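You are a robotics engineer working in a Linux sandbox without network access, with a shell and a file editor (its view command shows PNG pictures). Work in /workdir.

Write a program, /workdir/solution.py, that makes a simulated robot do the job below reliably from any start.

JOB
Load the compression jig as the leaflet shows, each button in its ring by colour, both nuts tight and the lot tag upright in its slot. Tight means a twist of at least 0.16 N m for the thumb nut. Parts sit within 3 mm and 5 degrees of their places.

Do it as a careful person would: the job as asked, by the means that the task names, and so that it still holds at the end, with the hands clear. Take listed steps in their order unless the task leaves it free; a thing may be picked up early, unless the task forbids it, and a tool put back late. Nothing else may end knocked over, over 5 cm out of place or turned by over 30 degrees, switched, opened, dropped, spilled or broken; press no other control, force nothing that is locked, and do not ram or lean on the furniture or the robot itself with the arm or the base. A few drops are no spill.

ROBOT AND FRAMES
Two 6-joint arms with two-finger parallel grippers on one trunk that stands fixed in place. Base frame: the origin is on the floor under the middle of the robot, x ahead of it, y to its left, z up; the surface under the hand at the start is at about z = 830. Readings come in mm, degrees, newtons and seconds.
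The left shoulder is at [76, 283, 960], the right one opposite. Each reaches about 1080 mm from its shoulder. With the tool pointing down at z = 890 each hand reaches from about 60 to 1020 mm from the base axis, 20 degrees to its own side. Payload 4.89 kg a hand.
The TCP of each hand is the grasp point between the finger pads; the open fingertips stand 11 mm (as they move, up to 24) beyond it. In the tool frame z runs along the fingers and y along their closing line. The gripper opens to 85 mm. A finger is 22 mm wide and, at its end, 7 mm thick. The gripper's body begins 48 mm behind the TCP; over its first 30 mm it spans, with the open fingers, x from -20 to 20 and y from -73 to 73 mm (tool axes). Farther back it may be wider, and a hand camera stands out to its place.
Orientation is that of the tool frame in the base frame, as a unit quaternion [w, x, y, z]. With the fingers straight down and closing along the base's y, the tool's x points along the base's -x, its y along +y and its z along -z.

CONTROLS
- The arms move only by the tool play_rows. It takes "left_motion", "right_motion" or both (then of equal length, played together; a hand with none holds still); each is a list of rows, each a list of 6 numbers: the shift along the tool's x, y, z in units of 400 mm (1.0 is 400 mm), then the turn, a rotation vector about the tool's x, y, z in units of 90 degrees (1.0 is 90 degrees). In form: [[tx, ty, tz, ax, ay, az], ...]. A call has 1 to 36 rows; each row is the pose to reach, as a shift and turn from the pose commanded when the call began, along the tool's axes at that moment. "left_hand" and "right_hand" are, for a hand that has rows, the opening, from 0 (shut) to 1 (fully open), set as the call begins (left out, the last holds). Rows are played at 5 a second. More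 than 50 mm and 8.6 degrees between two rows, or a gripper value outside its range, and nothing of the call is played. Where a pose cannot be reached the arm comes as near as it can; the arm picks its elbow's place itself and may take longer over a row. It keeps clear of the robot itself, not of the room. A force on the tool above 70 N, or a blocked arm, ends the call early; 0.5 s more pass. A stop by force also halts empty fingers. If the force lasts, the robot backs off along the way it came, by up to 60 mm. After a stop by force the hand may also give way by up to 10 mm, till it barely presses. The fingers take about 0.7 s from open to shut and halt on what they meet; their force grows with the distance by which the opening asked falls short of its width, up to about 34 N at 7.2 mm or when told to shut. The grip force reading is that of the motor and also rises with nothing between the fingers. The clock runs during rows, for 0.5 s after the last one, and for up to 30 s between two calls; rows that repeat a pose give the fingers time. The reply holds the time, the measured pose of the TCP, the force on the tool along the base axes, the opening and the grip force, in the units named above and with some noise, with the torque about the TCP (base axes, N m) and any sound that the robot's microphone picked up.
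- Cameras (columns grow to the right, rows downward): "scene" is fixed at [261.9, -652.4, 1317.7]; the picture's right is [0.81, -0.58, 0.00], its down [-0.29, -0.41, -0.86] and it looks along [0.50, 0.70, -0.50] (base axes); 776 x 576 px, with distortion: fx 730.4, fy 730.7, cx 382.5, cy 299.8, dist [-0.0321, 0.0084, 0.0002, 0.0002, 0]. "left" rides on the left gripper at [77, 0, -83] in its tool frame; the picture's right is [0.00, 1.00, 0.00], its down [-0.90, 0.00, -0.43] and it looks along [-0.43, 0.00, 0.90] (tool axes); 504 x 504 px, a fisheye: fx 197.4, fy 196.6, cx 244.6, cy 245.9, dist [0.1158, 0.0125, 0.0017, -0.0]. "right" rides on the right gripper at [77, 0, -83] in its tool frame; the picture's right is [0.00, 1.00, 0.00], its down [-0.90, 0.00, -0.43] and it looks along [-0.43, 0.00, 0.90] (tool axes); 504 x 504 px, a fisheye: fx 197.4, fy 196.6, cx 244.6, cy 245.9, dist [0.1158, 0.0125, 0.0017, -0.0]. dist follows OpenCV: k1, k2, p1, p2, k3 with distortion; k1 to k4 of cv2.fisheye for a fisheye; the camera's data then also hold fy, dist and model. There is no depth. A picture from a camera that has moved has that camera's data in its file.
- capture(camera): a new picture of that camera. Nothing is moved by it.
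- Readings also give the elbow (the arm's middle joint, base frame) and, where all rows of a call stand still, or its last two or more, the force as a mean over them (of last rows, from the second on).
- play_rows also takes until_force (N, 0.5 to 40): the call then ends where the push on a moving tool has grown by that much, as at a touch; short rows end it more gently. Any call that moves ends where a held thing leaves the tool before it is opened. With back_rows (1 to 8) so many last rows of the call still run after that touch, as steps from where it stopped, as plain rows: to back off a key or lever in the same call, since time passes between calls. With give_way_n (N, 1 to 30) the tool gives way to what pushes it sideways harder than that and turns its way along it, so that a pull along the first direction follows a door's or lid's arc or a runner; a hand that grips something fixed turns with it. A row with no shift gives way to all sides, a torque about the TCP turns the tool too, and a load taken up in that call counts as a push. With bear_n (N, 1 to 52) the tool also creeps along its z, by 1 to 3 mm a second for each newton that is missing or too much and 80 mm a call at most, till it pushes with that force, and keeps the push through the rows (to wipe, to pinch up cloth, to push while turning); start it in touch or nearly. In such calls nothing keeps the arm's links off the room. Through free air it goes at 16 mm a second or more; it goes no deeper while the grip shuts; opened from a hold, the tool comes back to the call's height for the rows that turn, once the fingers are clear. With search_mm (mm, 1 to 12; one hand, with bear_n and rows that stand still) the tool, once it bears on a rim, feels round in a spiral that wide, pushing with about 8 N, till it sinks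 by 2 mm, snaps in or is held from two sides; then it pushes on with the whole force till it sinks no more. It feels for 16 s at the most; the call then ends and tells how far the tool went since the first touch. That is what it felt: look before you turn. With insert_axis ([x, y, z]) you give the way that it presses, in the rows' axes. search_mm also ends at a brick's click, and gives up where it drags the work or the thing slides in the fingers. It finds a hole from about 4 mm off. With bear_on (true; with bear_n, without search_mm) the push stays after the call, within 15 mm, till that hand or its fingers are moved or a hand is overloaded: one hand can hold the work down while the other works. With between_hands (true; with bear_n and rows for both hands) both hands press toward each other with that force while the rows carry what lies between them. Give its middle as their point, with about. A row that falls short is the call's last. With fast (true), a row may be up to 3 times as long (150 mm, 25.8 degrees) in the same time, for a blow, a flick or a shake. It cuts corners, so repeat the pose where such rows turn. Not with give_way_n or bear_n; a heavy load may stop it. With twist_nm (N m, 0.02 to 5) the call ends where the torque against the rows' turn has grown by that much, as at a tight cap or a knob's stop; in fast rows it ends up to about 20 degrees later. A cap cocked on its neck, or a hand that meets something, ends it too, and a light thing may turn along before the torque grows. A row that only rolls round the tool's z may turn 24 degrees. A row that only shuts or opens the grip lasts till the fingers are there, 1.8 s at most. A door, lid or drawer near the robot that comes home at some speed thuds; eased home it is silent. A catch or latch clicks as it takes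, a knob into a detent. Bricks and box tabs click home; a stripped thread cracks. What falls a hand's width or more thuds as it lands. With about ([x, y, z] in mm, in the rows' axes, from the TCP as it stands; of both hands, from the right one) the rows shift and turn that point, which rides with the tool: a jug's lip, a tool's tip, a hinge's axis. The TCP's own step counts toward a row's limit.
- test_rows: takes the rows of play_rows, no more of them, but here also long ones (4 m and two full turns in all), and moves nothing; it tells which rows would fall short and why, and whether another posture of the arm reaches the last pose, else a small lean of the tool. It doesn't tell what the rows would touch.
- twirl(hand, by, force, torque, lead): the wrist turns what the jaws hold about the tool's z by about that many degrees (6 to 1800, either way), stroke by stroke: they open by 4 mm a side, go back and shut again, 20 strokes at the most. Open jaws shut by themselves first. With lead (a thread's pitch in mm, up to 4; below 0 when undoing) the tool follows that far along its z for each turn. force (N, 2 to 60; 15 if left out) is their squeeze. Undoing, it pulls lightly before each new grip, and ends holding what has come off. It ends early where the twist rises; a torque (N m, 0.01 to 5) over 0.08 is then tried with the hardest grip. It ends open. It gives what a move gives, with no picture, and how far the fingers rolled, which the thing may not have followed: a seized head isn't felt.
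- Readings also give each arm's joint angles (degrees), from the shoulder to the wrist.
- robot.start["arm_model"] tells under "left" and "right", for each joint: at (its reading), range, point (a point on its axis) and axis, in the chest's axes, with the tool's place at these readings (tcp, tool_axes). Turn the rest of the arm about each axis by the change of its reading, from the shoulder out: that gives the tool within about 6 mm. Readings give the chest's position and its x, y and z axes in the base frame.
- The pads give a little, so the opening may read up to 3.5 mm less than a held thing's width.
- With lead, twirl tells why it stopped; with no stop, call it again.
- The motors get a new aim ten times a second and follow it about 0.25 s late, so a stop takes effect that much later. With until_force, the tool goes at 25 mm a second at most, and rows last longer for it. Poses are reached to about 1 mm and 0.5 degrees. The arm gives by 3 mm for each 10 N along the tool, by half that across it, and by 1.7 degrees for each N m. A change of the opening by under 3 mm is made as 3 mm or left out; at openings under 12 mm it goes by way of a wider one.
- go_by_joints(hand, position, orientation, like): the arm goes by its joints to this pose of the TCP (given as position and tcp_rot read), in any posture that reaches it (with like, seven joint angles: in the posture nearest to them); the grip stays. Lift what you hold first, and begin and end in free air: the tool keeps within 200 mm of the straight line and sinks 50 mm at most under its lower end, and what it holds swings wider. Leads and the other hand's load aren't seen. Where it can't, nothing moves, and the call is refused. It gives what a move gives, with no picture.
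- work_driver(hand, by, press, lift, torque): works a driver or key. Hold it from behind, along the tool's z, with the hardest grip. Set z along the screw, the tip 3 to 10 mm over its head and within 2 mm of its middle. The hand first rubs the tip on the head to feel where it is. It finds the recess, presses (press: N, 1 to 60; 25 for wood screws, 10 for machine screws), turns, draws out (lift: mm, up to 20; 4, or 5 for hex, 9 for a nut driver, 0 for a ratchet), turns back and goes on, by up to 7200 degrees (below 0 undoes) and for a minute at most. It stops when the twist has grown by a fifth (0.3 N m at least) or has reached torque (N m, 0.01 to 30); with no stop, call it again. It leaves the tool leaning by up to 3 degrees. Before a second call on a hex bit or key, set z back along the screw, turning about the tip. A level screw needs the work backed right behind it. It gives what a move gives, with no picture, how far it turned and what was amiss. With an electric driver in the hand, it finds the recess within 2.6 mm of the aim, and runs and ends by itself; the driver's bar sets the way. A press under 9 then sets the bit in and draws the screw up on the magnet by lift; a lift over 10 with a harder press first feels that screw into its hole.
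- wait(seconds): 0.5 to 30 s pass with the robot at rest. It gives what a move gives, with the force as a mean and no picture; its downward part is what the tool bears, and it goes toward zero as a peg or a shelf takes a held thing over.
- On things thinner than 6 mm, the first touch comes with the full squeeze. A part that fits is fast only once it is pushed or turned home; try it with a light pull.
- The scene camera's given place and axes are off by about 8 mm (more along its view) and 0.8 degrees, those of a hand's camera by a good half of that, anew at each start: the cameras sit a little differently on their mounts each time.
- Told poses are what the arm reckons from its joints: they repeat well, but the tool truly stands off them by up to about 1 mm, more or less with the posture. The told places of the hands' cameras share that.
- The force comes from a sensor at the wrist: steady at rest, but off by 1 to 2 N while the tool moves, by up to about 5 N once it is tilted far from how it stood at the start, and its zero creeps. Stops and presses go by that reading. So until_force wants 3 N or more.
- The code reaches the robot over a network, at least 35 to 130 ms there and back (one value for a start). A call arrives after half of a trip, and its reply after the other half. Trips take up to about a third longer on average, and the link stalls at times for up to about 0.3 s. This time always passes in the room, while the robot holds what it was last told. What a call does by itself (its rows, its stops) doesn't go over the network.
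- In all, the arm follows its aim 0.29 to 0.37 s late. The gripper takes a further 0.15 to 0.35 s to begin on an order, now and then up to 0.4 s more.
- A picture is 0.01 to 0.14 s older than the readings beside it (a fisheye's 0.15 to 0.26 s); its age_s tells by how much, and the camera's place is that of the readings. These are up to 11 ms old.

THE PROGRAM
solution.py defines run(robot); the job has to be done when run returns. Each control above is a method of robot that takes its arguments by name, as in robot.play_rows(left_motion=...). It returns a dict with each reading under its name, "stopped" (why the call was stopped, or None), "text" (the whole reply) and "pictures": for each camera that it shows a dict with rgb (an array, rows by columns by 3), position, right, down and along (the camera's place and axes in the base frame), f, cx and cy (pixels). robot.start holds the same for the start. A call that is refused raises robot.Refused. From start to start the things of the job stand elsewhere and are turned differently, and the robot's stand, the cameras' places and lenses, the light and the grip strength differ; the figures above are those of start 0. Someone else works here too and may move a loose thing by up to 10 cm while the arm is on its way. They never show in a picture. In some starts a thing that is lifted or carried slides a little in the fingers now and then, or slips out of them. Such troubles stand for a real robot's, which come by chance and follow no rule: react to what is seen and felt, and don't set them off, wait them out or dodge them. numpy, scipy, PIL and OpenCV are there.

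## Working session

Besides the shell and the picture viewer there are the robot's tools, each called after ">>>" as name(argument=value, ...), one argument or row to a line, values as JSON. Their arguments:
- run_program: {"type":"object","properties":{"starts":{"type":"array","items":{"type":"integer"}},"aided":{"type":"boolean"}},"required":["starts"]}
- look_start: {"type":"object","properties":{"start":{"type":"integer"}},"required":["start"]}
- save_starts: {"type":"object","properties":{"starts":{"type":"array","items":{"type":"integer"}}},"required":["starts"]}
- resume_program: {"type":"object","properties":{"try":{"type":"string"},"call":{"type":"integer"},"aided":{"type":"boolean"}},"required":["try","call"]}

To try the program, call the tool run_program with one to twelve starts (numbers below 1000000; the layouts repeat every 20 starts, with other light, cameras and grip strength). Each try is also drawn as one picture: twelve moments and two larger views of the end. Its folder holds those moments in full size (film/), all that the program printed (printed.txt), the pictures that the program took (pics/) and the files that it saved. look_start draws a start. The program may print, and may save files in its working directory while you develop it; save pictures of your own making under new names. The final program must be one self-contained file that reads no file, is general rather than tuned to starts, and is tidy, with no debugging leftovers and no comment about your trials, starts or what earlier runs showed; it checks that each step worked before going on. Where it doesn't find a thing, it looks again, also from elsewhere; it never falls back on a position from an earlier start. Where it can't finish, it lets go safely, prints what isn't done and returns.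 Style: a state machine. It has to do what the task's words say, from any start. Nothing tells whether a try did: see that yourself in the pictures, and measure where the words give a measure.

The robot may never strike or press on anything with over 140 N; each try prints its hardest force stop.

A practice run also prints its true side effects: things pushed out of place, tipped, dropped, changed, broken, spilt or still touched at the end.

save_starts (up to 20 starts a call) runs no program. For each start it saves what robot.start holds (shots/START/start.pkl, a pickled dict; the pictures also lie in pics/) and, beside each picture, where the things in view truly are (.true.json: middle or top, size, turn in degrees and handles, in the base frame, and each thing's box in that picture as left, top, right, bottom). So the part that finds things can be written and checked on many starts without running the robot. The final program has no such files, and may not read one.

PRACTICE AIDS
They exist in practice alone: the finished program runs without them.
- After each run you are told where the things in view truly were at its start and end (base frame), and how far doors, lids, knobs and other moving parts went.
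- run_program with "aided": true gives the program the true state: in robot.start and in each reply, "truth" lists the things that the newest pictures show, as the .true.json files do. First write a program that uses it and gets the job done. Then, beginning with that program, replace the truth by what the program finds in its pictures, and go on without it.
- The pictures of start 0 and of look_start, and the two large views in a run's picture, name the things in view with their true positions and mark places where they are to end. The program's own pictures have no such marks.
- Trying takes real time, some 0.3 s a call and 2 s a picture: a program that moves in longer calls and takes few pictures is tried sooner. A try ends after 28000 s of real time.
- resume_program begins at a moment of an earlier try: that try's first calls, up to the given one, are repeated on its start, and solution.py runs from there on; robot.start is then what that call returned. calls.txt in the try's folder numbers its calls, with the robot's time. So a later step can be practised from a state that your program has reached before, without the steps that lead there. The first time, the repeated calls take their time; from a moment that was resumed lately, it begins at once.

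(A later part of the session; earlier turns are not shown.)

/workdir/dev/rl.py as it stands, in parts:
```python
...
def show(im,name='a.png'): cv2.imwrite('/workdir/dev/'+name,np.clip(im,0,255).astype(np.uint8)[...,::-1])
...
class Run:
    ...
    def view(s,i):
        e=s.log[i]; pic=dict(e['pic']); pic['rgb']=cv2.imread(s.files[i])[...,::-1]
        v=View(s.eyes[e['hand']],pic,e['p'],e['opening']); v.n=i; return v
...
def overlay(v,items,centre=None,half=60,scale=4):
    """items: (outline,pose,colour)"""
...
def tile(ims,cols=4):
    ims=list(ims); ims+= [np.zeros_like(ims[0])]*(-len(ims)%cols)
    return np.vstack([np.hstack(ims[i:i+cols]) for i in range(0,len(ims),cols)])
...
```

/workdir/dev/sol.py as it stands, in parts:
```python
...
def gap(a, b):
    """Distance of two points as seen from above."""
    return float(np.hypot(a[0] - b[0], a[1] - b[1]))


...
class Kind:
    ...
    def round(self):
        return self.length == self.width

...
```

>>> run_program(
  starts=[206,207,208,209,210,211],
  aided=true,
)

```text
start 206: the program ran to its end; ended at 1984 s after 806 calls; force stops 0; side effects: none; picture: runs/072_start206/film.png
truly, at the start (base frame, mm): compression jig middle [780.0, 100.0, 865.0], turned -90.0 degrees; steel spacer middle [870.0, 131.0, 835.0], turned 20.0 degrees; steel spacer middle [629.0, 400.0, 835.0], turned 162.0 degrees; test button middle [834.0, 316.0, 844.0], turned -91.0 degrees; test button middle [778.0, 317.0, 844.0], turned -91.0 degrees; test button middle [664.0, 344.0, 840.0], turned 38.0 degrees; platen middle [753.0, -130.0, 850.0], turned -84.0 degrees; steel spacer middle [899.0, 210.0, 835.0], turned -105.0 degrees; steel spacer middle [603.0, 62.0, 835.0], turned -85.0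 degrees; test button middle [756.0, 231.0, 844.0], turned -6.0 degrees; test button middle [809.0, 249.0, 844.0], turned -115.0 degrees; test button middle [802.0, 430.0, 843.0], turned 9.0 degrees; platen middle [841.0, -121.0, 850.0], turned -84.0 degrees; lot tag middle [861.0, -245.0, 859.0], turned 6.0 degrees; thumb nut middle [701.0, -272.0, 842.0], turned 113.0 degrees; thumb nut middle [665.0, -343.0, 838.0], turned -180.0 degrees
truly, at the end (base frame, mm): compression jig middle [780.0, 100.0, 865.0], turned -90.0 degrees; steel spacer middle [780.0, 166.0, 873.0], turned 89.0 degrees; steel spacer middle [780.0, 166.0, 853.0], turned -41.0 degrees; test button middle [780.0, 136.0, 854.0], turned 119.0 degrees; test button middle [781.0, 99.0, 854.0], turned -31.0 degrees; test button middle [780.0, 64.0, 854.0], turned 74.0 degrees; platen middle [780.0, 100.0, 864.0], turned 90.0 degrees; steel spacer middle [780.0, 34.0, 873.0], turned -12.0 degrees; steel spacer middle [780.0, 34.0, 853.0], turned -45.0 degrees; test button middle [781.0, 135.0, 875.0], turned -166.0 degrees; test button middle [780.0, 100.0, 875.0], turned -25.0 degrees; test button middle [779.0, 64.0, 875.0], turned 11.0 degrees; platen middle [811.0, -4.0, 846.0], turned 5.0 degrees; lot tag middle [861.0, -249.0, 859.0], turned 6.0 degrees; thumb nut middle [700.0, -274.0, 842.0], turned 108.0 degrees; thumb nut middle [665.0, -343.0, 838.0], turned -180.0 degrees
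spacer at -66 mm, 0 mm over the base: dropped on purpose
pink button at -36 mm, 0 mm over the base: dropped on purpose
pink button at -36 mm, 0 mm over the base: it does not sit right
blue button at +36 mm, 0 mm over the base: dropped on purpose
blue button at +36 mm, 0 mm over the base: it does not sit right
spacer at +66 mm, 20 mm over the base: dropped on purpose
spacer at +66 mm, 20 mm over the base: it does not sit right
red button at -36 mm, 20 mm over the base: dropped on purpose
red button at -36 mm, 20 mm over the base: it does not sit right
platen at +0 mm, 33 mm over the base: dropped on purpose
platen at +0 mm, 33 mm over the base: it does not sit right
platen at +0 mm, 33 mm over the base: something is in the way of the fingers
platen at +0 mm, 33 mm over the base: something is in the way of the fingers
platen at +0 mm, 33 mm over the base: something is in the way of the fingers
platen at +0 mm, 33 mm over the base: something is in the way of the fingers
platen at +0 mm, 33 mm over the base: something is in the way of the fingers
platen at +0 mm, 33 mm over the base: something is in the way of the fingers
platen at +0 mm, 33 mm over the base: something is in the way of the fingers
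platen at +0 mm, 33 mm over the base: something is in the way of the fingers
platen at +0 mm, 33 mm over the base: something is in the way of the fingers
platen at +0 mm, 33 mm over the base: something is in the way of the fingers
platen at +0 mm, 33 mm over the base: giving up at SEARCH
Not done: platen at +0 mm, 33 mm over the base
Not done: thumb nut at -66 mm, 41 mm over the base
Not done: thumb nut at +66 mm, 41 mm over the base
Not done: lot tag at -62 mm, 0 mm over the base

start 207: the program ran to its end; ended at 2139 s after 745 calls; force stops 0; side effects: none; picture: runs/072_start207/film.png
truly, at the start (base frame, mm): compression jig middle [780.0, 50.0, 865.0], turned -90.0 degrees; steel spacer middle [779.0, 449.0, 835.0], turned -89.0 degrees; steel spacer middle [891.0, 126.0, 835.0], turned 168.0 degrees; test button middle [854.0, 290.0, 844.0], turned -90.0 degrees; test button middle [745.0, 255.0, 844.0], turned -32.0 degrees; test button middle [749.0, 332.0, 844.0], turned 89.0 degrees; platen middle [783.0, -164.0, 850.0], turned -91.0 degrees; steel spacer middle [690.0, 295.0, 840.0], turned -90.0 degrees; steel spacer middle [654.0, 314.0, 835.0], turned -174.0 degrees; test button middle [718.0, 187.0, 844.0], turned 146.0 degrees; test button middle [845.0, 203.0, 844.0], turned -24.0 degrees; test button middle [940.0, 335.0, 836.0], turned 15.0 degrees; platen middle [871.0, -165.0, 850.0], turned -91.0 degrees; lot tag middle [877.0, -290.0, 859.0], turned -1.0 degrees; thumb nut middle [679.0, -297.0, 838.0], turned -145.0 degrees; thumb nut middle [770.0, -404.0, 838.0], turned 65.0 degrees
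truly, at the end (base frame, mm): compression jig middle [780.0, 50.0, 865.0], turned -90.0 degrees; steel spacer middle [779.0, 116.0, 853.0], turned 158.0 degrees; platen middle [780.0, 50.0, 885.0], turned -90.0 degrees; steel spacer middle [780.0, 116.0, 873.0], turned 116.0 degrees; platen middle [781.0, 50.0, 864.0], turned -90.0 degrees; lot tag middle [884.0, -290.0, 864.0], turned -1.0 degrees; thumb nut middle [780.0, 116.0, 898.0], turned 164.0 degrees; thumb nut middle [780.0, -16.0, 898.0], turned -75.0 degrees
spacer at -66 mm, 0 mm over the base: dropped on purpose
pink button at -36 mm, 0 mm over the base: dropped on purpose
platen at +0 mm, 12 mm over the base: dropped on purpose
platen at +0 mm, 12 mm over the base: it does not sit right
green button at +36 mm, 20 mm over the base: dropped on purpose
green button at +36 mm, 20 mm over the base: it does not sit right
thumb nut at -66 mm, 41 mm over the base: dropped on purpose
thumb nut at -66 mm, 41 mm over the base: it does not sit right
thumb nut at +66 mm, 41 mm over the base: dropped on purpose
lot tag at -62 mm, 0 mm over the base: dropped on purpose
lot tag at -62 mm, 0 mm over the base: giving up at SEARCH
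Not done: lot tag at -62 mm, 0 mm over the base

start 208: the program ran to its end; ended at 1625 s after 572 calls; force stops 0; side effects: none; picture: runs/072_start208/film.png
truly, at the start (base frame, mm): compression jig middle [708.0, 97.0, 865.0], turned 57.0 degrees; steel spacer middle [868.0, 100.0, 835.0], turned -38.0 degrees; steel spacer middle [532.0, 207.0, 835.0], turned 30.0 degrees; test button middle [843.0, 382.0, 844.0], turned -99.0 degrees; test button middle [770.0, 363.0, 844.0], turned -90.0 degrees; test button middle [804.0, 520.0, 836.0], turned 172.0 degrees; platen middle [738.0, -175.0, 850.0], turned -89.0 degrees; steel spacer middle [725.0, 420.0, 843.0], turned -107.0 degrees; steel spacer middle [475.0, 335.0, 835.0], turned -17.0 degrees; test button middle [770.0, 298.0, 844.0], turned -90.0 degrees; test button middle [843.0, 211.0, 836.0], turned -63.0 degrees; test button middle [818.0, 445.0, 844.0], turned -100.0 degrees; platen middle [826.0, -174.0, 850.0], turned -89.0 degrees; lot tag middle [836.0, -299.0, 859.0], turned 1.0 degrees; thumb nut middle [538.0, -209.0, 838.0], turned 92.0 degrees; thumb nut middle [718.0, -306.0, 846.0], turned -123.0 degrees
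truly, at the end (base frame, mm): compression jig middle [708.0, 97.0, 865.0], turned 57.0 degrees; steel spacer middle [744.0, 153.0, 873.0], turned -47.0 degrees; steel spacer middle [672.0, 41.0, 853.0], turned 77.0 degrees; test button middle [689.0, 66.0, 854.0], turned 43.0 degrees; test button middle [708.0, 97.0, 854.0], turned -63.0 degrees; test button middle [728.0, 128.0, 854.0], turned -131.0 degrees; platen middle [708.0, 97.0, 864.0], turned 57.0 degrees; steel spacer middle [673.0, 41.0, 873.0], turned -48.0 degrees; steel spacer middle [743.0, 152.0, 853.0], turned 12.0 degrees; test button middle [689.0, 67.0, 875.0], turned -37.0 degrees; test button middle [709.0, 98.0, 875.0], turned -23.0 degrees; test button middle [727.0, 126.0, 875.0], turned -120.0 degrees; platen middle [708.0, 97.0, 885.0], turned 57.0 degrees; lot tag middle [713.0, 20.0, 869.0], turned 57.0 degrees; thumb nut middle [744.0, 153.0, 898.0], turned 133.0 degrees; thumb nut middle [672.0, 41.0, 898.0], turned -144.0 degrees
spacer at -66 mm, 0 mm over the base: dropped on purpose
spacer at -66 mm, 0 mm over the base: it does not sit right
spacer at -66 mm, 0 mm over the base: the part is not between the fingers
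pink button at -36 mm, 0 mm over the base: dropped on purpose
red button at -36 mm, 20 mm over the base: dropped on purpose
red button at -36 mm, 20 mm over the base: it does not sit right
yellow button at +0 mm, 20 mm over the base: dropped on purpose
yellow button at +0 mm, 20 mm over the base: it does not sit right
green button at +36 mm, 20 mm over the base: dropped on purpose
platen at +0 mm, 33 mm over the base: dropped on purpose
thumb nut at -66 mm, 41 mm over the base: dropped on purpose

start 209: the program ran to its end; ended at 1968 s after 694 calls; force stops 0; side effects: none; picture: runs/072_start209/film.png
truly, at the start (base frame, mm): compression jig middle [728.0, 83.0, 865.0], turned -88.0 degrees; steel spacer middle [616.0, 189.0, 835.0], turned -77.0 degrees; steel spacer middle [630.0, 108.0, 835.0], turned -55.0 degrees; test button middle [774.0, 338.0, 844.0], turned 127.0 degrees; test button middle [720.0, 340.0, 844.0], turned -94.0 degrees; test button middle [559.0, 385.0, 836.0], turned -133.0 degrees; platen middle [604.0, -126.0, 850.0], turned -90.0 degrees; steel spacer middle [818.0, 284.0, 835.0], turned -96.0 degrees; steel spacer middle [475.0, 157.0, 835.0], turned -145.0 degrees; test button middle [698.0, 275.0, 844.0], turned -90.0 degrees; test button middle [774.0, 277.0, 844.0], turned -176.0 degrees; test button middle [670.0, 537.0, 836.0], turned -16.0 degrees; platen middle [692.0, -125.0, 850.0], turned -90.0 degrees; lot tag middle [701.0, -250.0, 859.0], turned 0.0 degrees; thumb nut middle [481.0, -170.0, 838.0], turned -95.0 degrees; thumb nut middle [742.0, -343.0, 838.0], turned 30.0 degrees
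truly, at the end (base frame, mm): compression jig middle [728.0, 83.0, 865.0], turned -88.0 degrees; platen middle [728.0, 83.0, 864.0], turned -88.0 degrees; platen middle [728.0, 83.0, 885.0], turned 92.0 degrees; lot tag middle [679.0, 143.0, 869.0], turned -88.0 degrees; thumb nut middle [726.0, 149.0, 898.0], turned -54.0 degrees; parts board middle [690.0, 340.0, 834.0], turned -90.0 degrees; parts board middle [641.0, -151.0, 840.0], turned -90.0 degrees
pink button at -36 mm, 0 mm over the base: dropped on purpose
platen at +0 mm, 12 mm over the base: dropped on purpose
spacer at -66 mm, 20 mm over the base: dropped on purpose
spacer at +66 mm, 20 mm over the base: stopped in row 3 (left hand): the held thing left the tool; the commanded pose is now the measured one
spacer at +66 mm, 20 mm over the base: dropped on purpose
red button at -36 mm, 20 mm over the base: stopped in row 5 (left hand): the held thing left the tool; the commanded pose is now the measured one
yellow button at +0 mm, 20 mm over the base: dropped on purpose
green button at +36 mm, 20 mm over the base: dropped on purpose
thumb nut at +66 mm, 41 mm over the base: stopped in row 3 (right hand): the held thing left the tool; the commanded pose is now the measured one
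thumb nut at +66 mm, 41 mm over the base: dropped on purpose

start 210: the program ran to its end; ended at 2349 s after 834 calls; force stops 0; side effects: none; picture: runs/072_start210/film.png
truly, at the start (base frame, mm): compression jig middle [780.0, 100.0, 865.0], turned -90.0 degrees; steel spacer middle [844.0, 234.0, 843.0], turned -99.0 degrees; steel spacer middle [873.0, 48.0, 835.0], turned -77.0 degrees; test button middle [864.0, 350.0, 844.0], turned -179.0 degrees; test button middle [751.0, 395.0, 844.0], turned 75.0 degrees; test button middle [688.0, 442.0, 841.0], turned 148.0 degrees; platen middle [722.0, -117.0, 850.0], turned -92.0 degrees; steel spacer middle [700.0, 207.0, 835.0], turned 2.0 degrees; steel spacer middle [624.0, 102.0, 835.0], turned 44.0 degrees; test button middle [799.0, 224.0, 842.0], turned 30.0 degrees; test button middle [892.0, 275.0, 842.0], turned 49.0 degrees; test button middle [858.0, 483.0, 836.0], turned -153.0 degrees; platen middle [810.0, -121.0, 850.0], turned -92.0 degrees; lot tag middle [813.0, -246.0, 859.0], turned -2.0 degrees; thumb nut middle [591.0, -263.0, 838.0], turned -63.0 degrees; thumb nut middle [873.0, -326.0, 838.0], turned 123.0 degrees
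truly, at the end (base frame, mm): compression jig middle [780.0, 100.0, 865.0], turned -90.0 degrees; steel spacer middle [780.0, 34.0, 853.0], turned -166.0 degrees; steel spacer middle [780.0, 34.0, 873.0], turned 157.0 degrees; platen middle [779.0, 100.0, 885.0], turned 90.0 degrees; platen middle [780.0, 100.0, 864.0], turned 90.0 degrees; lot tag middle [766.0, 0.0, 843.0], turned -1.0 degrees; thumb nut middle [780.0, 166.0, 898.0], turned -41.0 degrees; thumb nut middle [780.0, 34.0, 898.0], turned 111.0 degrees; parts board middle [790.0, 340.0, 834.0], turned -90.0 degrees
pink button at -36 mm, 0 mm over the base: dropped on purpose
platen at +0 mm, 12 mm over the base: dropped on purpose
spacer at -66 mm, 20 mm over the base: dropped on purpose
spacer at -66 mm, 20 mm over the base: it does not sit right
spacer at +66 mm, 20 mm over the base: dropped on purpose
spacer at +66 mm, 20 mm over the base: it does not sit right
spacer at +66 mm, 20 mm over the base: something is in the way of the fingers
spacer at +66 mm, 20 mm over the base: something is in the way of the fingers
red button at -36 mm, 20 mm over the base: stopped in row 3 (left hand): the held thing left the tool; the commanded pose is now the measured one
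red button at -36 mm, 20 mm over the base: stopped in row 3 (left hand): the held thing left the tool; the commanded pose is now the measured one
red button at -36 mm, 20 mm over the base: dropped on purpose
red button at -36 mm, 20 mm over the base: it does not sit right
thumb nut at -66 mm, 41 mm over the base: dropped on purpose
lot tag at -62 mm, 0 mm over the base: dropped on purpose
lot tag at -62 mm, 0 mm over the base: it does not sit right
lot tag at -62 mm, 0 mm over the base: giving up at SEARCH
Not done: lot tag at -62 mm, 0 mm over the base

start 211: the program ran to its end; ended at 1802 s after 612 calls; force stops 0; side effects: none; picture: runs/072_start211/film.png
truly, at the start (base frame, mm): compression jig middle [626.0, 73.0, 865.0], turned -179.0 degrees; steel spacer middle [697.0, 362.0, 835.0], turned -23.0 degrees; steel spacer middle [707.0, 158.0, 835.0], turned -104.0 degrees; test button middle [699.0, 265.0, 836.0], turned 68.0 degrees; test button middle [567.0, 267.0, 844.0], turned 120.0 degrees; test button middle [530.0, 462.0, 836.0], turned -44.0 degrees; platen middle [567.0, -198.0, 850.0], turned -88.0 degrees; steel spacer middle [473.0, 330.0, 843.0], turned 14.0 degrees; steel spacer middle [385.0, 97.0, 835.0], turned -137.0 degrees; test button middle [567.0, 220.0, 844.0], turned -89.0 degrees; test button middle [623.0, 220.0, 844.0], turned -89.0 degrees; test button middle [624.0, 487.0, 836.0], turned -116.0 degrees; platen middle [655.0, -195.0, 850.0], turned -88.0 degrees; lot tag middle [668.0, -319.0, 859.0], turned 2.0 degrees; thumb nut middle [465.0, -268.0, 838.0], turned 34.0 degrees; thumb nut middle [676.0, -425.0, 838.0], turned 122.0 degrees
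truly, at the end (base frame, mm): compression jig middle [625.0, 73.0, 865.0], turned -179.0 degrees; steel spacer middle [559.0, 72.0, 853.0], turned 96.0 degrees; steel spacer middle [690.0, 75.0, 853.0], turned 174.0 degrees; test button middle [661.0, 74.0, 854.0], turned -30.0 degrees; test button middle [625.0, 74.0, 854.0], turned 71.0 degrees; test button middle [588.0, 72.0, 854.0], turned 48.0 degrees; platen middle [625.0, 73.0, 864.0], turned 1.0 degrees; steel spacer middle [691.0, 76.0, 873.0], turned 106.0 degrees; steel spacer middle [558.0, 72.0, 873.0], turned -175.0 degrees; test button middle [661.0, 76.0, 875.0], turned -98.0 degrees; test button middle [625.0, 73.0, 875.0], turned -88.0 degrees; test button middle [588.0, 73.0, 875.0], turned -109.0 degrees; platen middle [624.0, 73.0, 885.0], turned 1.0 degrees; lot tag middle [685.0, 121.0, 869.0], turned 2.0 degrees; thumb nut middle [559.0, 72.0, 898.0], turned -28.0 degrees; thumb nut middle [691.0, 75.0, 898.0], turned 134.0 degrees
spacer at -66 mm, 0 mm over the base: dropped on purpose
spacer at -66 mm, 0 mm over the base: it does not sit right
spacer at +66 mm, 0 mm over the base: dropped on purpose
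pink button at -36 mm, 0 mm over the base: dropped on purpose
pink button at -36 mm, 0 mm over the base: it does not sit right
blue button at +36 mm, 0 mm over the base: dropped on purpose
yellow button at +0 mm, 20 mm over the base: dropped on purpose
green button at +36 mm, 20 mm over the base: dropped on purpose
platen at +0 mm, 33 mm over the base: dropped on purpose
platen at +0 mm, 33 mm over the base: it does not sit right
thumb nut at -66 mm, 41 mm over the base: stopped in row 3 (right hand): the held thing left the tool; the commanded pose is now the measured one
```

```bash
cd /workdir/dev; cat > y2.py <<'EOF'
from rl import *
ims=[]
for d,name,step in (('072_start207','tag',14),('072_start210','tag',14),('072_start206','platen',11)):
    r=Run(d)
    L=[(i,t) for i,e in enumerate(r.log) for t in e['truth'] or [] if name in t['name'] and e['step']==step and (name=='tag' or t['centre'][2]<860)]
    seen=[]
    for i,t in L:
        k=(t['centre'],t['tilt'],t['yaw'])
        if not seen or seen[-1][1]!=k: seen.append((i,k))
    print(d,seen)
    t=L[-1][1] if name=='tag' else seen[1] and [u for i,u in L if i==seen[1][0]][0]; P=np.array(t['centre'],float)
    L=[i for i,u in L if u['centre']==t['centre'] and gap(r.log[i]['p'],P)<130]
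    print([(i,r.log[i]['state'],r.log[i]['p'].round().tolist()) for i in L][:14])
    for i in (L[:8:2]+[L[-1]]*4)[:4]: ims.append(overlay(r.view(i),[],P,half=55 if name=='tag' else 110,scale=3 if name=='tag' else 1.5))
show(tile(ims,4))
EOF
python y2.py; for s in 207 210; do grep -A900 "DROP \[lot tag" ../runs/072_start$s/trace.txt | grep "^==\|identify\|locate_s\|stock lot\|^!!" | head -24 | cut -c1-130; echo; done; grep -A900 "DROP \[platen" ../runs/072_start206/trace.txt | grep "^==\|  part\|stock plat\|^!!\|TOUCH\|bear" | head -70 | cut -c1-130
```

```text
072_start207 [(178, ([877.0, -290.0, 859.0], 0, -1.0)), (180, ([884.0, -290.0, 864.0], 62, -1.0))]
[(180, 'search', [818.0, -300.0, 1010.0]), (181, 'search', [917.0, -300.0, 1009.0]), (182, 'search', [916.0, -290.0, 1010.0]), (183, 'search', [917.0, -280.0, 1010.0]), (184, 'search', [818.0, -280.0, 1010.0]), (185, 'find', [876.0, -290.0, 966.0]), (186, 'find', [876.0, -290.0, 966.0]), (187, 'find', [876.0, -290.0, 966.0]), (188, 'find', [876.0, -290.0, 966.0]), (189, 'search', [816.0, -301.0, 1010.0]), (190, 'search', [916.0, -300.0, 1009.0]), (191, 'search', [915.0, -291.0, 1010.0]), (192, 'search', [915.0, -280.0, 1010.0]), (193, 'search', [816.0, -281.0, 1010.0])]
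072_start210 [(182, ([813.0, -246.0, 859.0], 0, -2.0)), (184, ([766.0, 0.0, 843.0], 57, -1.0)), (196, ([766.0, 0.0, 843.0], 56, -1.0))]
[(192, 'find', [764.0, 0.0, 966.0]), (193, 'find', [766.0, -1.0, 966.0]), (194, 'find', [766.0, -1.0, 966.0]), (195, 'find', [766.0, -2.0, 966.0]), (196, 'find', [766.0, -30.0, 965.0]), (197, 'find', [766.0, -30.0, 966.0]), (198, 'find', [765.0, -30.0, 966.0]), (199, 'find', [765.0, -31.0, 966.0]), (200, 'search', [705.0, -40.0, 1009.0]), (201, 'search', [806.0, -40.0, 1010.0]), (202, 'search', [805.0, -30.0, 1010.0]), (203, 'search', [806.0, -20.0, 1010.0]), (204, 'search', [705.0, -20.0, 1010.0]), (205, 'find', [765.0, -1.0, 966.0])]
072_start206 [(168, ([841.0, -121.0, 850.0], 0, -84.0)), (170, ([811.0, -2.0, 847.0], 26, 4.0)), (189, ([811.0, -2.0, 847.0], 29, 5.0)), (215, ([811.0, -2.0, 847.0], 30, 5.0)), (234, ([811.0, -3.0, 846.0], 31, 6.0)), (253, ([811.0, -3.0, 846.0], 31, 5.0)), (272, ([811.0, -4.0, 846.0], 30, 5.0))]
[(170, 'check', [779.0, 99.0, 966.0]), (171, 'check', [779.0, 99.0, 966.0]), (172, 'find', [778.0, 101.0, 964.0]), (173, 'find', [777.0, 101.0, 966.0]), (175, 'search', [816.0, 91.0, 1010.0]), (176, 'search', [817.0, 101.0, 1010.0]), (177, 'search', [817.0, 111.0, 1010.0]), (179, 'find', [810.0, -2.0, 966.0]), (180, 'find', [812.0, -2.0, 966.0]), (181, 'find', [812.0, -2.0, 966.0]), (182, 'find', [811.0, -2.0, 966.0]), (183, 'find', [811.0, -2.0, 966.0]), (184, 'find', [811.0, -1.0, 966.0]), (185, 'find', [811.0, -2.0, 966.0])]
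== DROP [lot tag at -62 mm, 0 mm over the base] 0.00
== RECOVER [lot tag at -62 mm, 0 mm over the base] view 180 cpu 189
== SEARCH [lot tag at -62 mm, 0 mm over the base] view 180 cpu 189
  stock lot tag  [ 876.1 -290.1  872.4] tilt 0 yaw -13.0 s 0.37
== NEXT [lot tag at -62 mm, 0 mm over the base] view 185 cpu 197
== FIND [lot tag at -62 mm, 0 mm over the base] view 185 cpu 197
    identify_tag -> None
== FIND [lot tag at -62 mm, 0 mm over the base] view 189 cpu 199
== SEARCH [lot tag at -62 mm, 0 mm over the base] view 189 cpu 199
  stock lot tag  [ 875.8 -290.3  872.3] tilt 0 yaw -13.0 s 0.36
  stock lot tag  [ 894.2 -293.4  872.7] tilt 0 yaw -3.6 s 0.32
== NEXT [lot tag at -62 mm, 0 mm over the base] view 194 cpu 210
== FIND [lot tag at -62 mm, 0 mm over the base] view 194 cpu 210
    identify_tag -> None
== FIND [lot tag at -62 mm, 0 mm over the base] view 198 cpu 212
    identify_tag -> None
== FIND [lot tag at -62 mm, 0 mm over the base] view 202 cpu 214
== SEARCH [lot tag at -62 mm, 0 mm over the base] view 202 cpu 214
  stock lot tag  [ 876.6 -290.1  872.4] tilt 0 yaw -11.3 s 0.37
== NEXT [lot tag at -62 mm, 0 mm over the base] view 207 cpu 226
== FIND [lot tag at -62 mm, 0 mm over the base] view 207 cpu 226
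    identify_tag -> None
== FIND [lot tag at -62 mm, 0 mm over the base] view 211 cpu 228
== SEARCH [lot tag at -62 mm, 0 mm over the base] view 211 cpu 228

== DROP [lot tag at -62 mm, 0 mm over the base] 0.53
== RECOVER [lot tag at -62 mm, 0 mm over the base] view 184 cpu 180
== CHECK [lot tag at -62 mm, 0 mm over the base] view 184 cpu 180
    locate_seated -> lot tag  [733.4 149.9 882.4] tilt 11 yaw -90.2 s 0.29
== SEARCH [lot tag at -62 mm, 0 mm over the base] view 187 cpu 180
  stock lot tag  [765.8  -1.3 842. ] tilt 27 yaw 88.3 s 0.31
== NEXT [lot tag at -62 mm, 0 mm over the base] view 192 cpu 206
== FIND [lot tag at -62 mm, 0 mm over the base] view 192 cpu 206
    identify_tag -> lot tag  [765.6  -0.1 842.5] tilt 32 yaw 87.7 s 0.37
== DRAG [lot tag at -62 mm, 0 mm over the base] view 196 cpu 208
== FIND [lot tag at -62 mm, 0 mm over the base] view 196 cpu 208
    identify_tag -> None
== FIND [lot tag at -62 mm, 0 mm over the base] view 200 cpu 210
== SEARCH [lot tag at -62 mm, 0 mm over the base] view 200 cpu 210
  stock lot tag  [765.5  -0.9 843.6] tilt 29 yaw 88.1 s 0.43
== NEXT [lot tag at -62 mm, 0 mm over the base] view 205 cpu 226
== FIND [lot tag at -62 mm, 0 mm over the base] view 205 cpu 226
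    identify_tag -> lot tag  [765.3  -0.8 843.7] tilt 28 yaw 87.7 s 0.37
== DRAG [lot tag at -62 mm, 0 mm over the base] view 209 cpu 228
== FIND [lot tag at -62 mm, 0 mm over the base] view 209 cpu 228
    identify_tag -> None
== FIND [lot tag at -62 mm, 0 mm over the base] view 213 cpu 230
== SEARCH [lot tag at -62 mm, 0 mm over the base] view 213 cpu 230
  stock lot tag  [765.7  -3.5 840. ] tilt 32 yaw 88.8 s 0.44

== DROP [platen at +0 mm, 33 mm over the base] 0.53
== RECOVER [platen at +0 mm, 33 mm over the base] view 170 cpu 189
== CHECK [platen at +0 mm, 33 mm over the base] view 170 cpu 189
== NEXT [platen at +0 mm, 33 mm over the base] view 172 cpu 189
== FIND [platen at +0 mm, 33 mm over the base] view 172 cpu 189
  part None
== FIND [platen at +0 mm, 33 mm over the base] view 174 cpu 189
  part None
== SEARCH [platen at +0 mm, 33 mm over the base] view 174 cpu 189
  stock platen  [811.3  -2.1 842.5] tilt 0 yaw -177.2 s 0.51
== NEXT [platen at +0 mm, 33 mm over the base] view 179 cpu 218
== FIND [platen at +0 mm, 33 mm over the base] view 179 cpu 218
  part platen  [811.3  -1.7 846.9] tilt 25 yaw -175.1 s 0.87
== PICK [platen at +0 mm, 33 mm over the base] view 181 cpu 218
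   565 play_ r [811.9  -1.5 886.4] w 64.4 F [0.2 0.3 0.6] {'until_force': 4.0}  TOUCH
!! SETBACK something is in the way of the fingers
== RECOVER [platen at +0 mm, 33 mm over the base] view 181 cpu 218
== FIND [platen at +0 mm, 33 mm over the base] view 181 cpu 218
  part platen  [811.2  -1.6 847. ] tilt 26 yaw -175.1 s 0.88
== PICK [platen at +0 mm, 33 mm over the base] view 185 cpu 218
   576 play_ r [807.9  -2.2 887.4] w 64.4 F [-0.3  0.2  0.5] {'until_force': 4.0}  TOUCH
!! SETBACK something is in the way of the fingers
== RECOVER [platen at +0 mm, 33 mm over the base] view 185 cpu 218
== FIND [platen at +0 mm, 33 mm over the base] view 185 cpu 218
  part platen  [811.2  -1.6 846.9] tilt 26 yaw -175.1 s 0.88
== DRAG [platen at +0 mm, 33 mm over the base] view 189 cpu 218
   587 play_ r [811.1  -1.8 877.5] w 0.0 F [0.5 0.1 0.2] {'until_force': 4.0}  TOUCH
   588 play_ r [810.9 -31.8 861.8] w 0.0 F [0.3 0.8 0.1] {'bear_n': 4}  
== FIND [platen at +0 mm, 33 mm over the base] view 189 cpu 218
  part None
== FIND [platen at +0 mm, 33 mm over the base] view 193 cpu 218
  part None
== SEARCH [platen at +0 mm, 33 mm over the base] view 193 cpu 218
  stock platen  [812.1  -2.6 843. ] tilt 0 yaw 5.3 s 0.63
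== NEXT [platen at +0 mm, 33 mm over the base] view 198 cpu 232
== FIND [platen at +0 mm, 33 mm over the base] view 198 cpu 232
  part None
== FIND [platen at +0 mm, 33 mm over the base] view 200 cpu 232
  part None
== SEARCH [platen at +0 mm, 33 mm over the base] view 200 cpu 232
  stock platen  [811.3  -4.  848.3] tilt 1 yaw 5.2 s 0.58
== NEXT [platen at +0 mm, 33 mm over the base] view 205 cpu 255
== FIND [platen at +0 mm, 33 mm over the base] view 205 cpu 255
  part platen  [811.4  -2.  846.7] tilt 28 yaw 5.2 s 0.88
== PICK [platen at +0 mm, 33 mm over the base] view 207 cpu 255
   627 play_ r [811.7  -1.7 885.9] w 64.0 F [0.7 0.  0.7] {'until_force': 4.0}  TOUCH
!! SETBACK something is in the way of the fingers
== RECOVER [platen at +0 mm, 33 mm over the base] view 207 cpu 255
== FIND [platen at +0 mm, 33 mm over the base] view 207 cpu 255
  part platen  [811.4  -1.9 846.8] tilt 29 yaw 5.3 s 0.85
== PICK [platen at +0 mm, 33 mm over the base] view 211 cpu 256
   638 play_ r [808.6  -2.3 887.4] w 64.0 F [0.  0.2 0.7] {'until_force': 4.0}  TOUCH
!! SETBACK something is in the way of the fingers
== RECOVER [platen at +0 mm, 33 mm over the base] view 211 cpu 256
== FIND [platen at +0 mm, 33 mm over the base] view 211 cpu 256
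  part platen  [811.3  -1.9 847. ] tilt 29 yaw 5.3 s 0.86
== DRAG [platen at +0 mm, 33 mm over the base] view 215 cpu 256
   649 play_ r [811.3  -1.2 877.6] w 0.0 F [0.3 0.  0. ] {'until_force': 4.0}  TOUCH
   650 play_ r [811.6 -32.1 861.9] w 0.0 F [-0.1  0.8  0.6] {'bear_n': 4}  
== FIND [platen at +0 mm, 33 mm over the base] view 215 cpu 256
  part None
== FIND [platen at +0 mm, 33 mm over the base] view 219 cpu 256
  part None
== SEARCH [platen at +0 mm, 33 mm over the base] view 219 cpu 256
  stock platen  [812.2  -2.9 842.2] tilt 1 yaw 5.7 s 0.68
== NEXT [platen at +0 mm, 33 mm over the base] view 224 cpu 273
== FIND [platen at +0 mm, 33 mm over the base] view 224 cpu 273
  part platen  [811.4  -2.5 846.2] tilt 27 yaw 5.7 s 0.88
== PICK [platen at +0 mm, 33 mm over the base] view 226 cpu 273
   676 play_ r [811.4  -1.9 886.1] w 64.0 F [ 0.4 -0.5  0.4] {'until_force': 4.0}  TOUCH
```

View /workdir/dev/a.png

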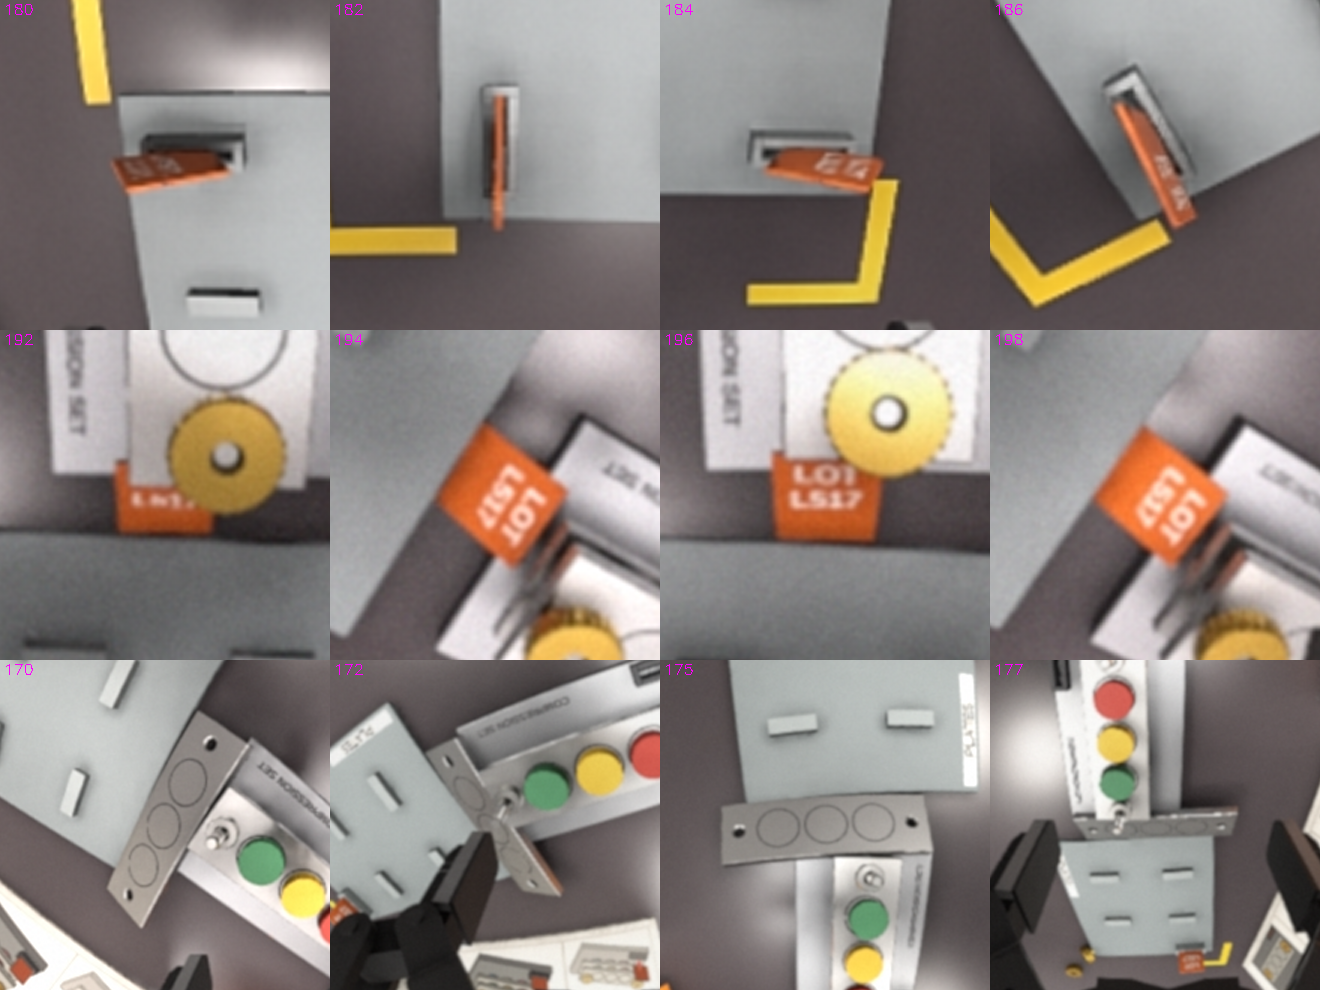

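```bash
cd /workdir; ls; ls dev | head -100; cat dev/build.sh; wc -l dev/src/*.py
```

```text
dev
pics
runs
shots
solution.py
start0
a.png
base.py
build.sh
cands.pkl
chk.py
col.pkl
collect1.py
collect2.py
colours.pkl
cols2.pkl
cols3.pkl
data.py
e1.py
e10.py
e11.py
e12.py
e13.py
e2.py
ed.py
exp1.py
exp10.py
exp11.py
exp12.py
exp13.py
exp15.py
exp16.py
exp17.py
exp18.py
exp19.py
exp2.py
exp20.py
exp21.py
exp22.py
exp5.py
exp6.py
exp7.py
exp8.py
exp9.py
fl.py
g1.py
g2.py
held_data.py
hook.py
leaf0.png
m0.png
m1.png
m2.png
m3.png
m4.png
mk.sh
mkres.py
only.sh
p1.py
p2.py
p3.py
p4.py
res.py
rl.py
s1.py
s2.py
sol.py
sol_058.py
solution_dev_021.py
src
src_021
src_039
src_045
src_054
src_057
src_058
src_059
src_065
src_066
src_068
src_072
t1.py
t10.py
t11.py
t12.py
t13.py
t14.py
t15.py
t16.py
t17.py
t18.py
t19.py
t2.py
t3.py
t4.py
t5.py
t6.py
t7.py
t8.py
t9.pkl
t9.py
t9_new.txt
t9_old.txt
tr.sh
trace016.txt
tum.py
#!/bin/bash
# build.sh -> solution.py with dev hooks; build.sh final -> without
cd /workdir/dev; cat src/*.py > sol.py
if [ "$1" = final ]; then cp sol.py ../solution.py; else cat sol.py hook.py > ../solution.py; fi
python -m pyflakes sol.py 2>/dev/null || python -c "import sol"
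  125 dev/src/a_geometry.py
  149 dev/src/b_models.py
  252 dev/src/c_vision.py
  119 dev/src/d_find.py
  253 dev/src/e_round.py
  219 dev/src/f_bench.py
  167 dev/src/g_hand.py
  537 dev/src/h_job.py
 1821 total
```

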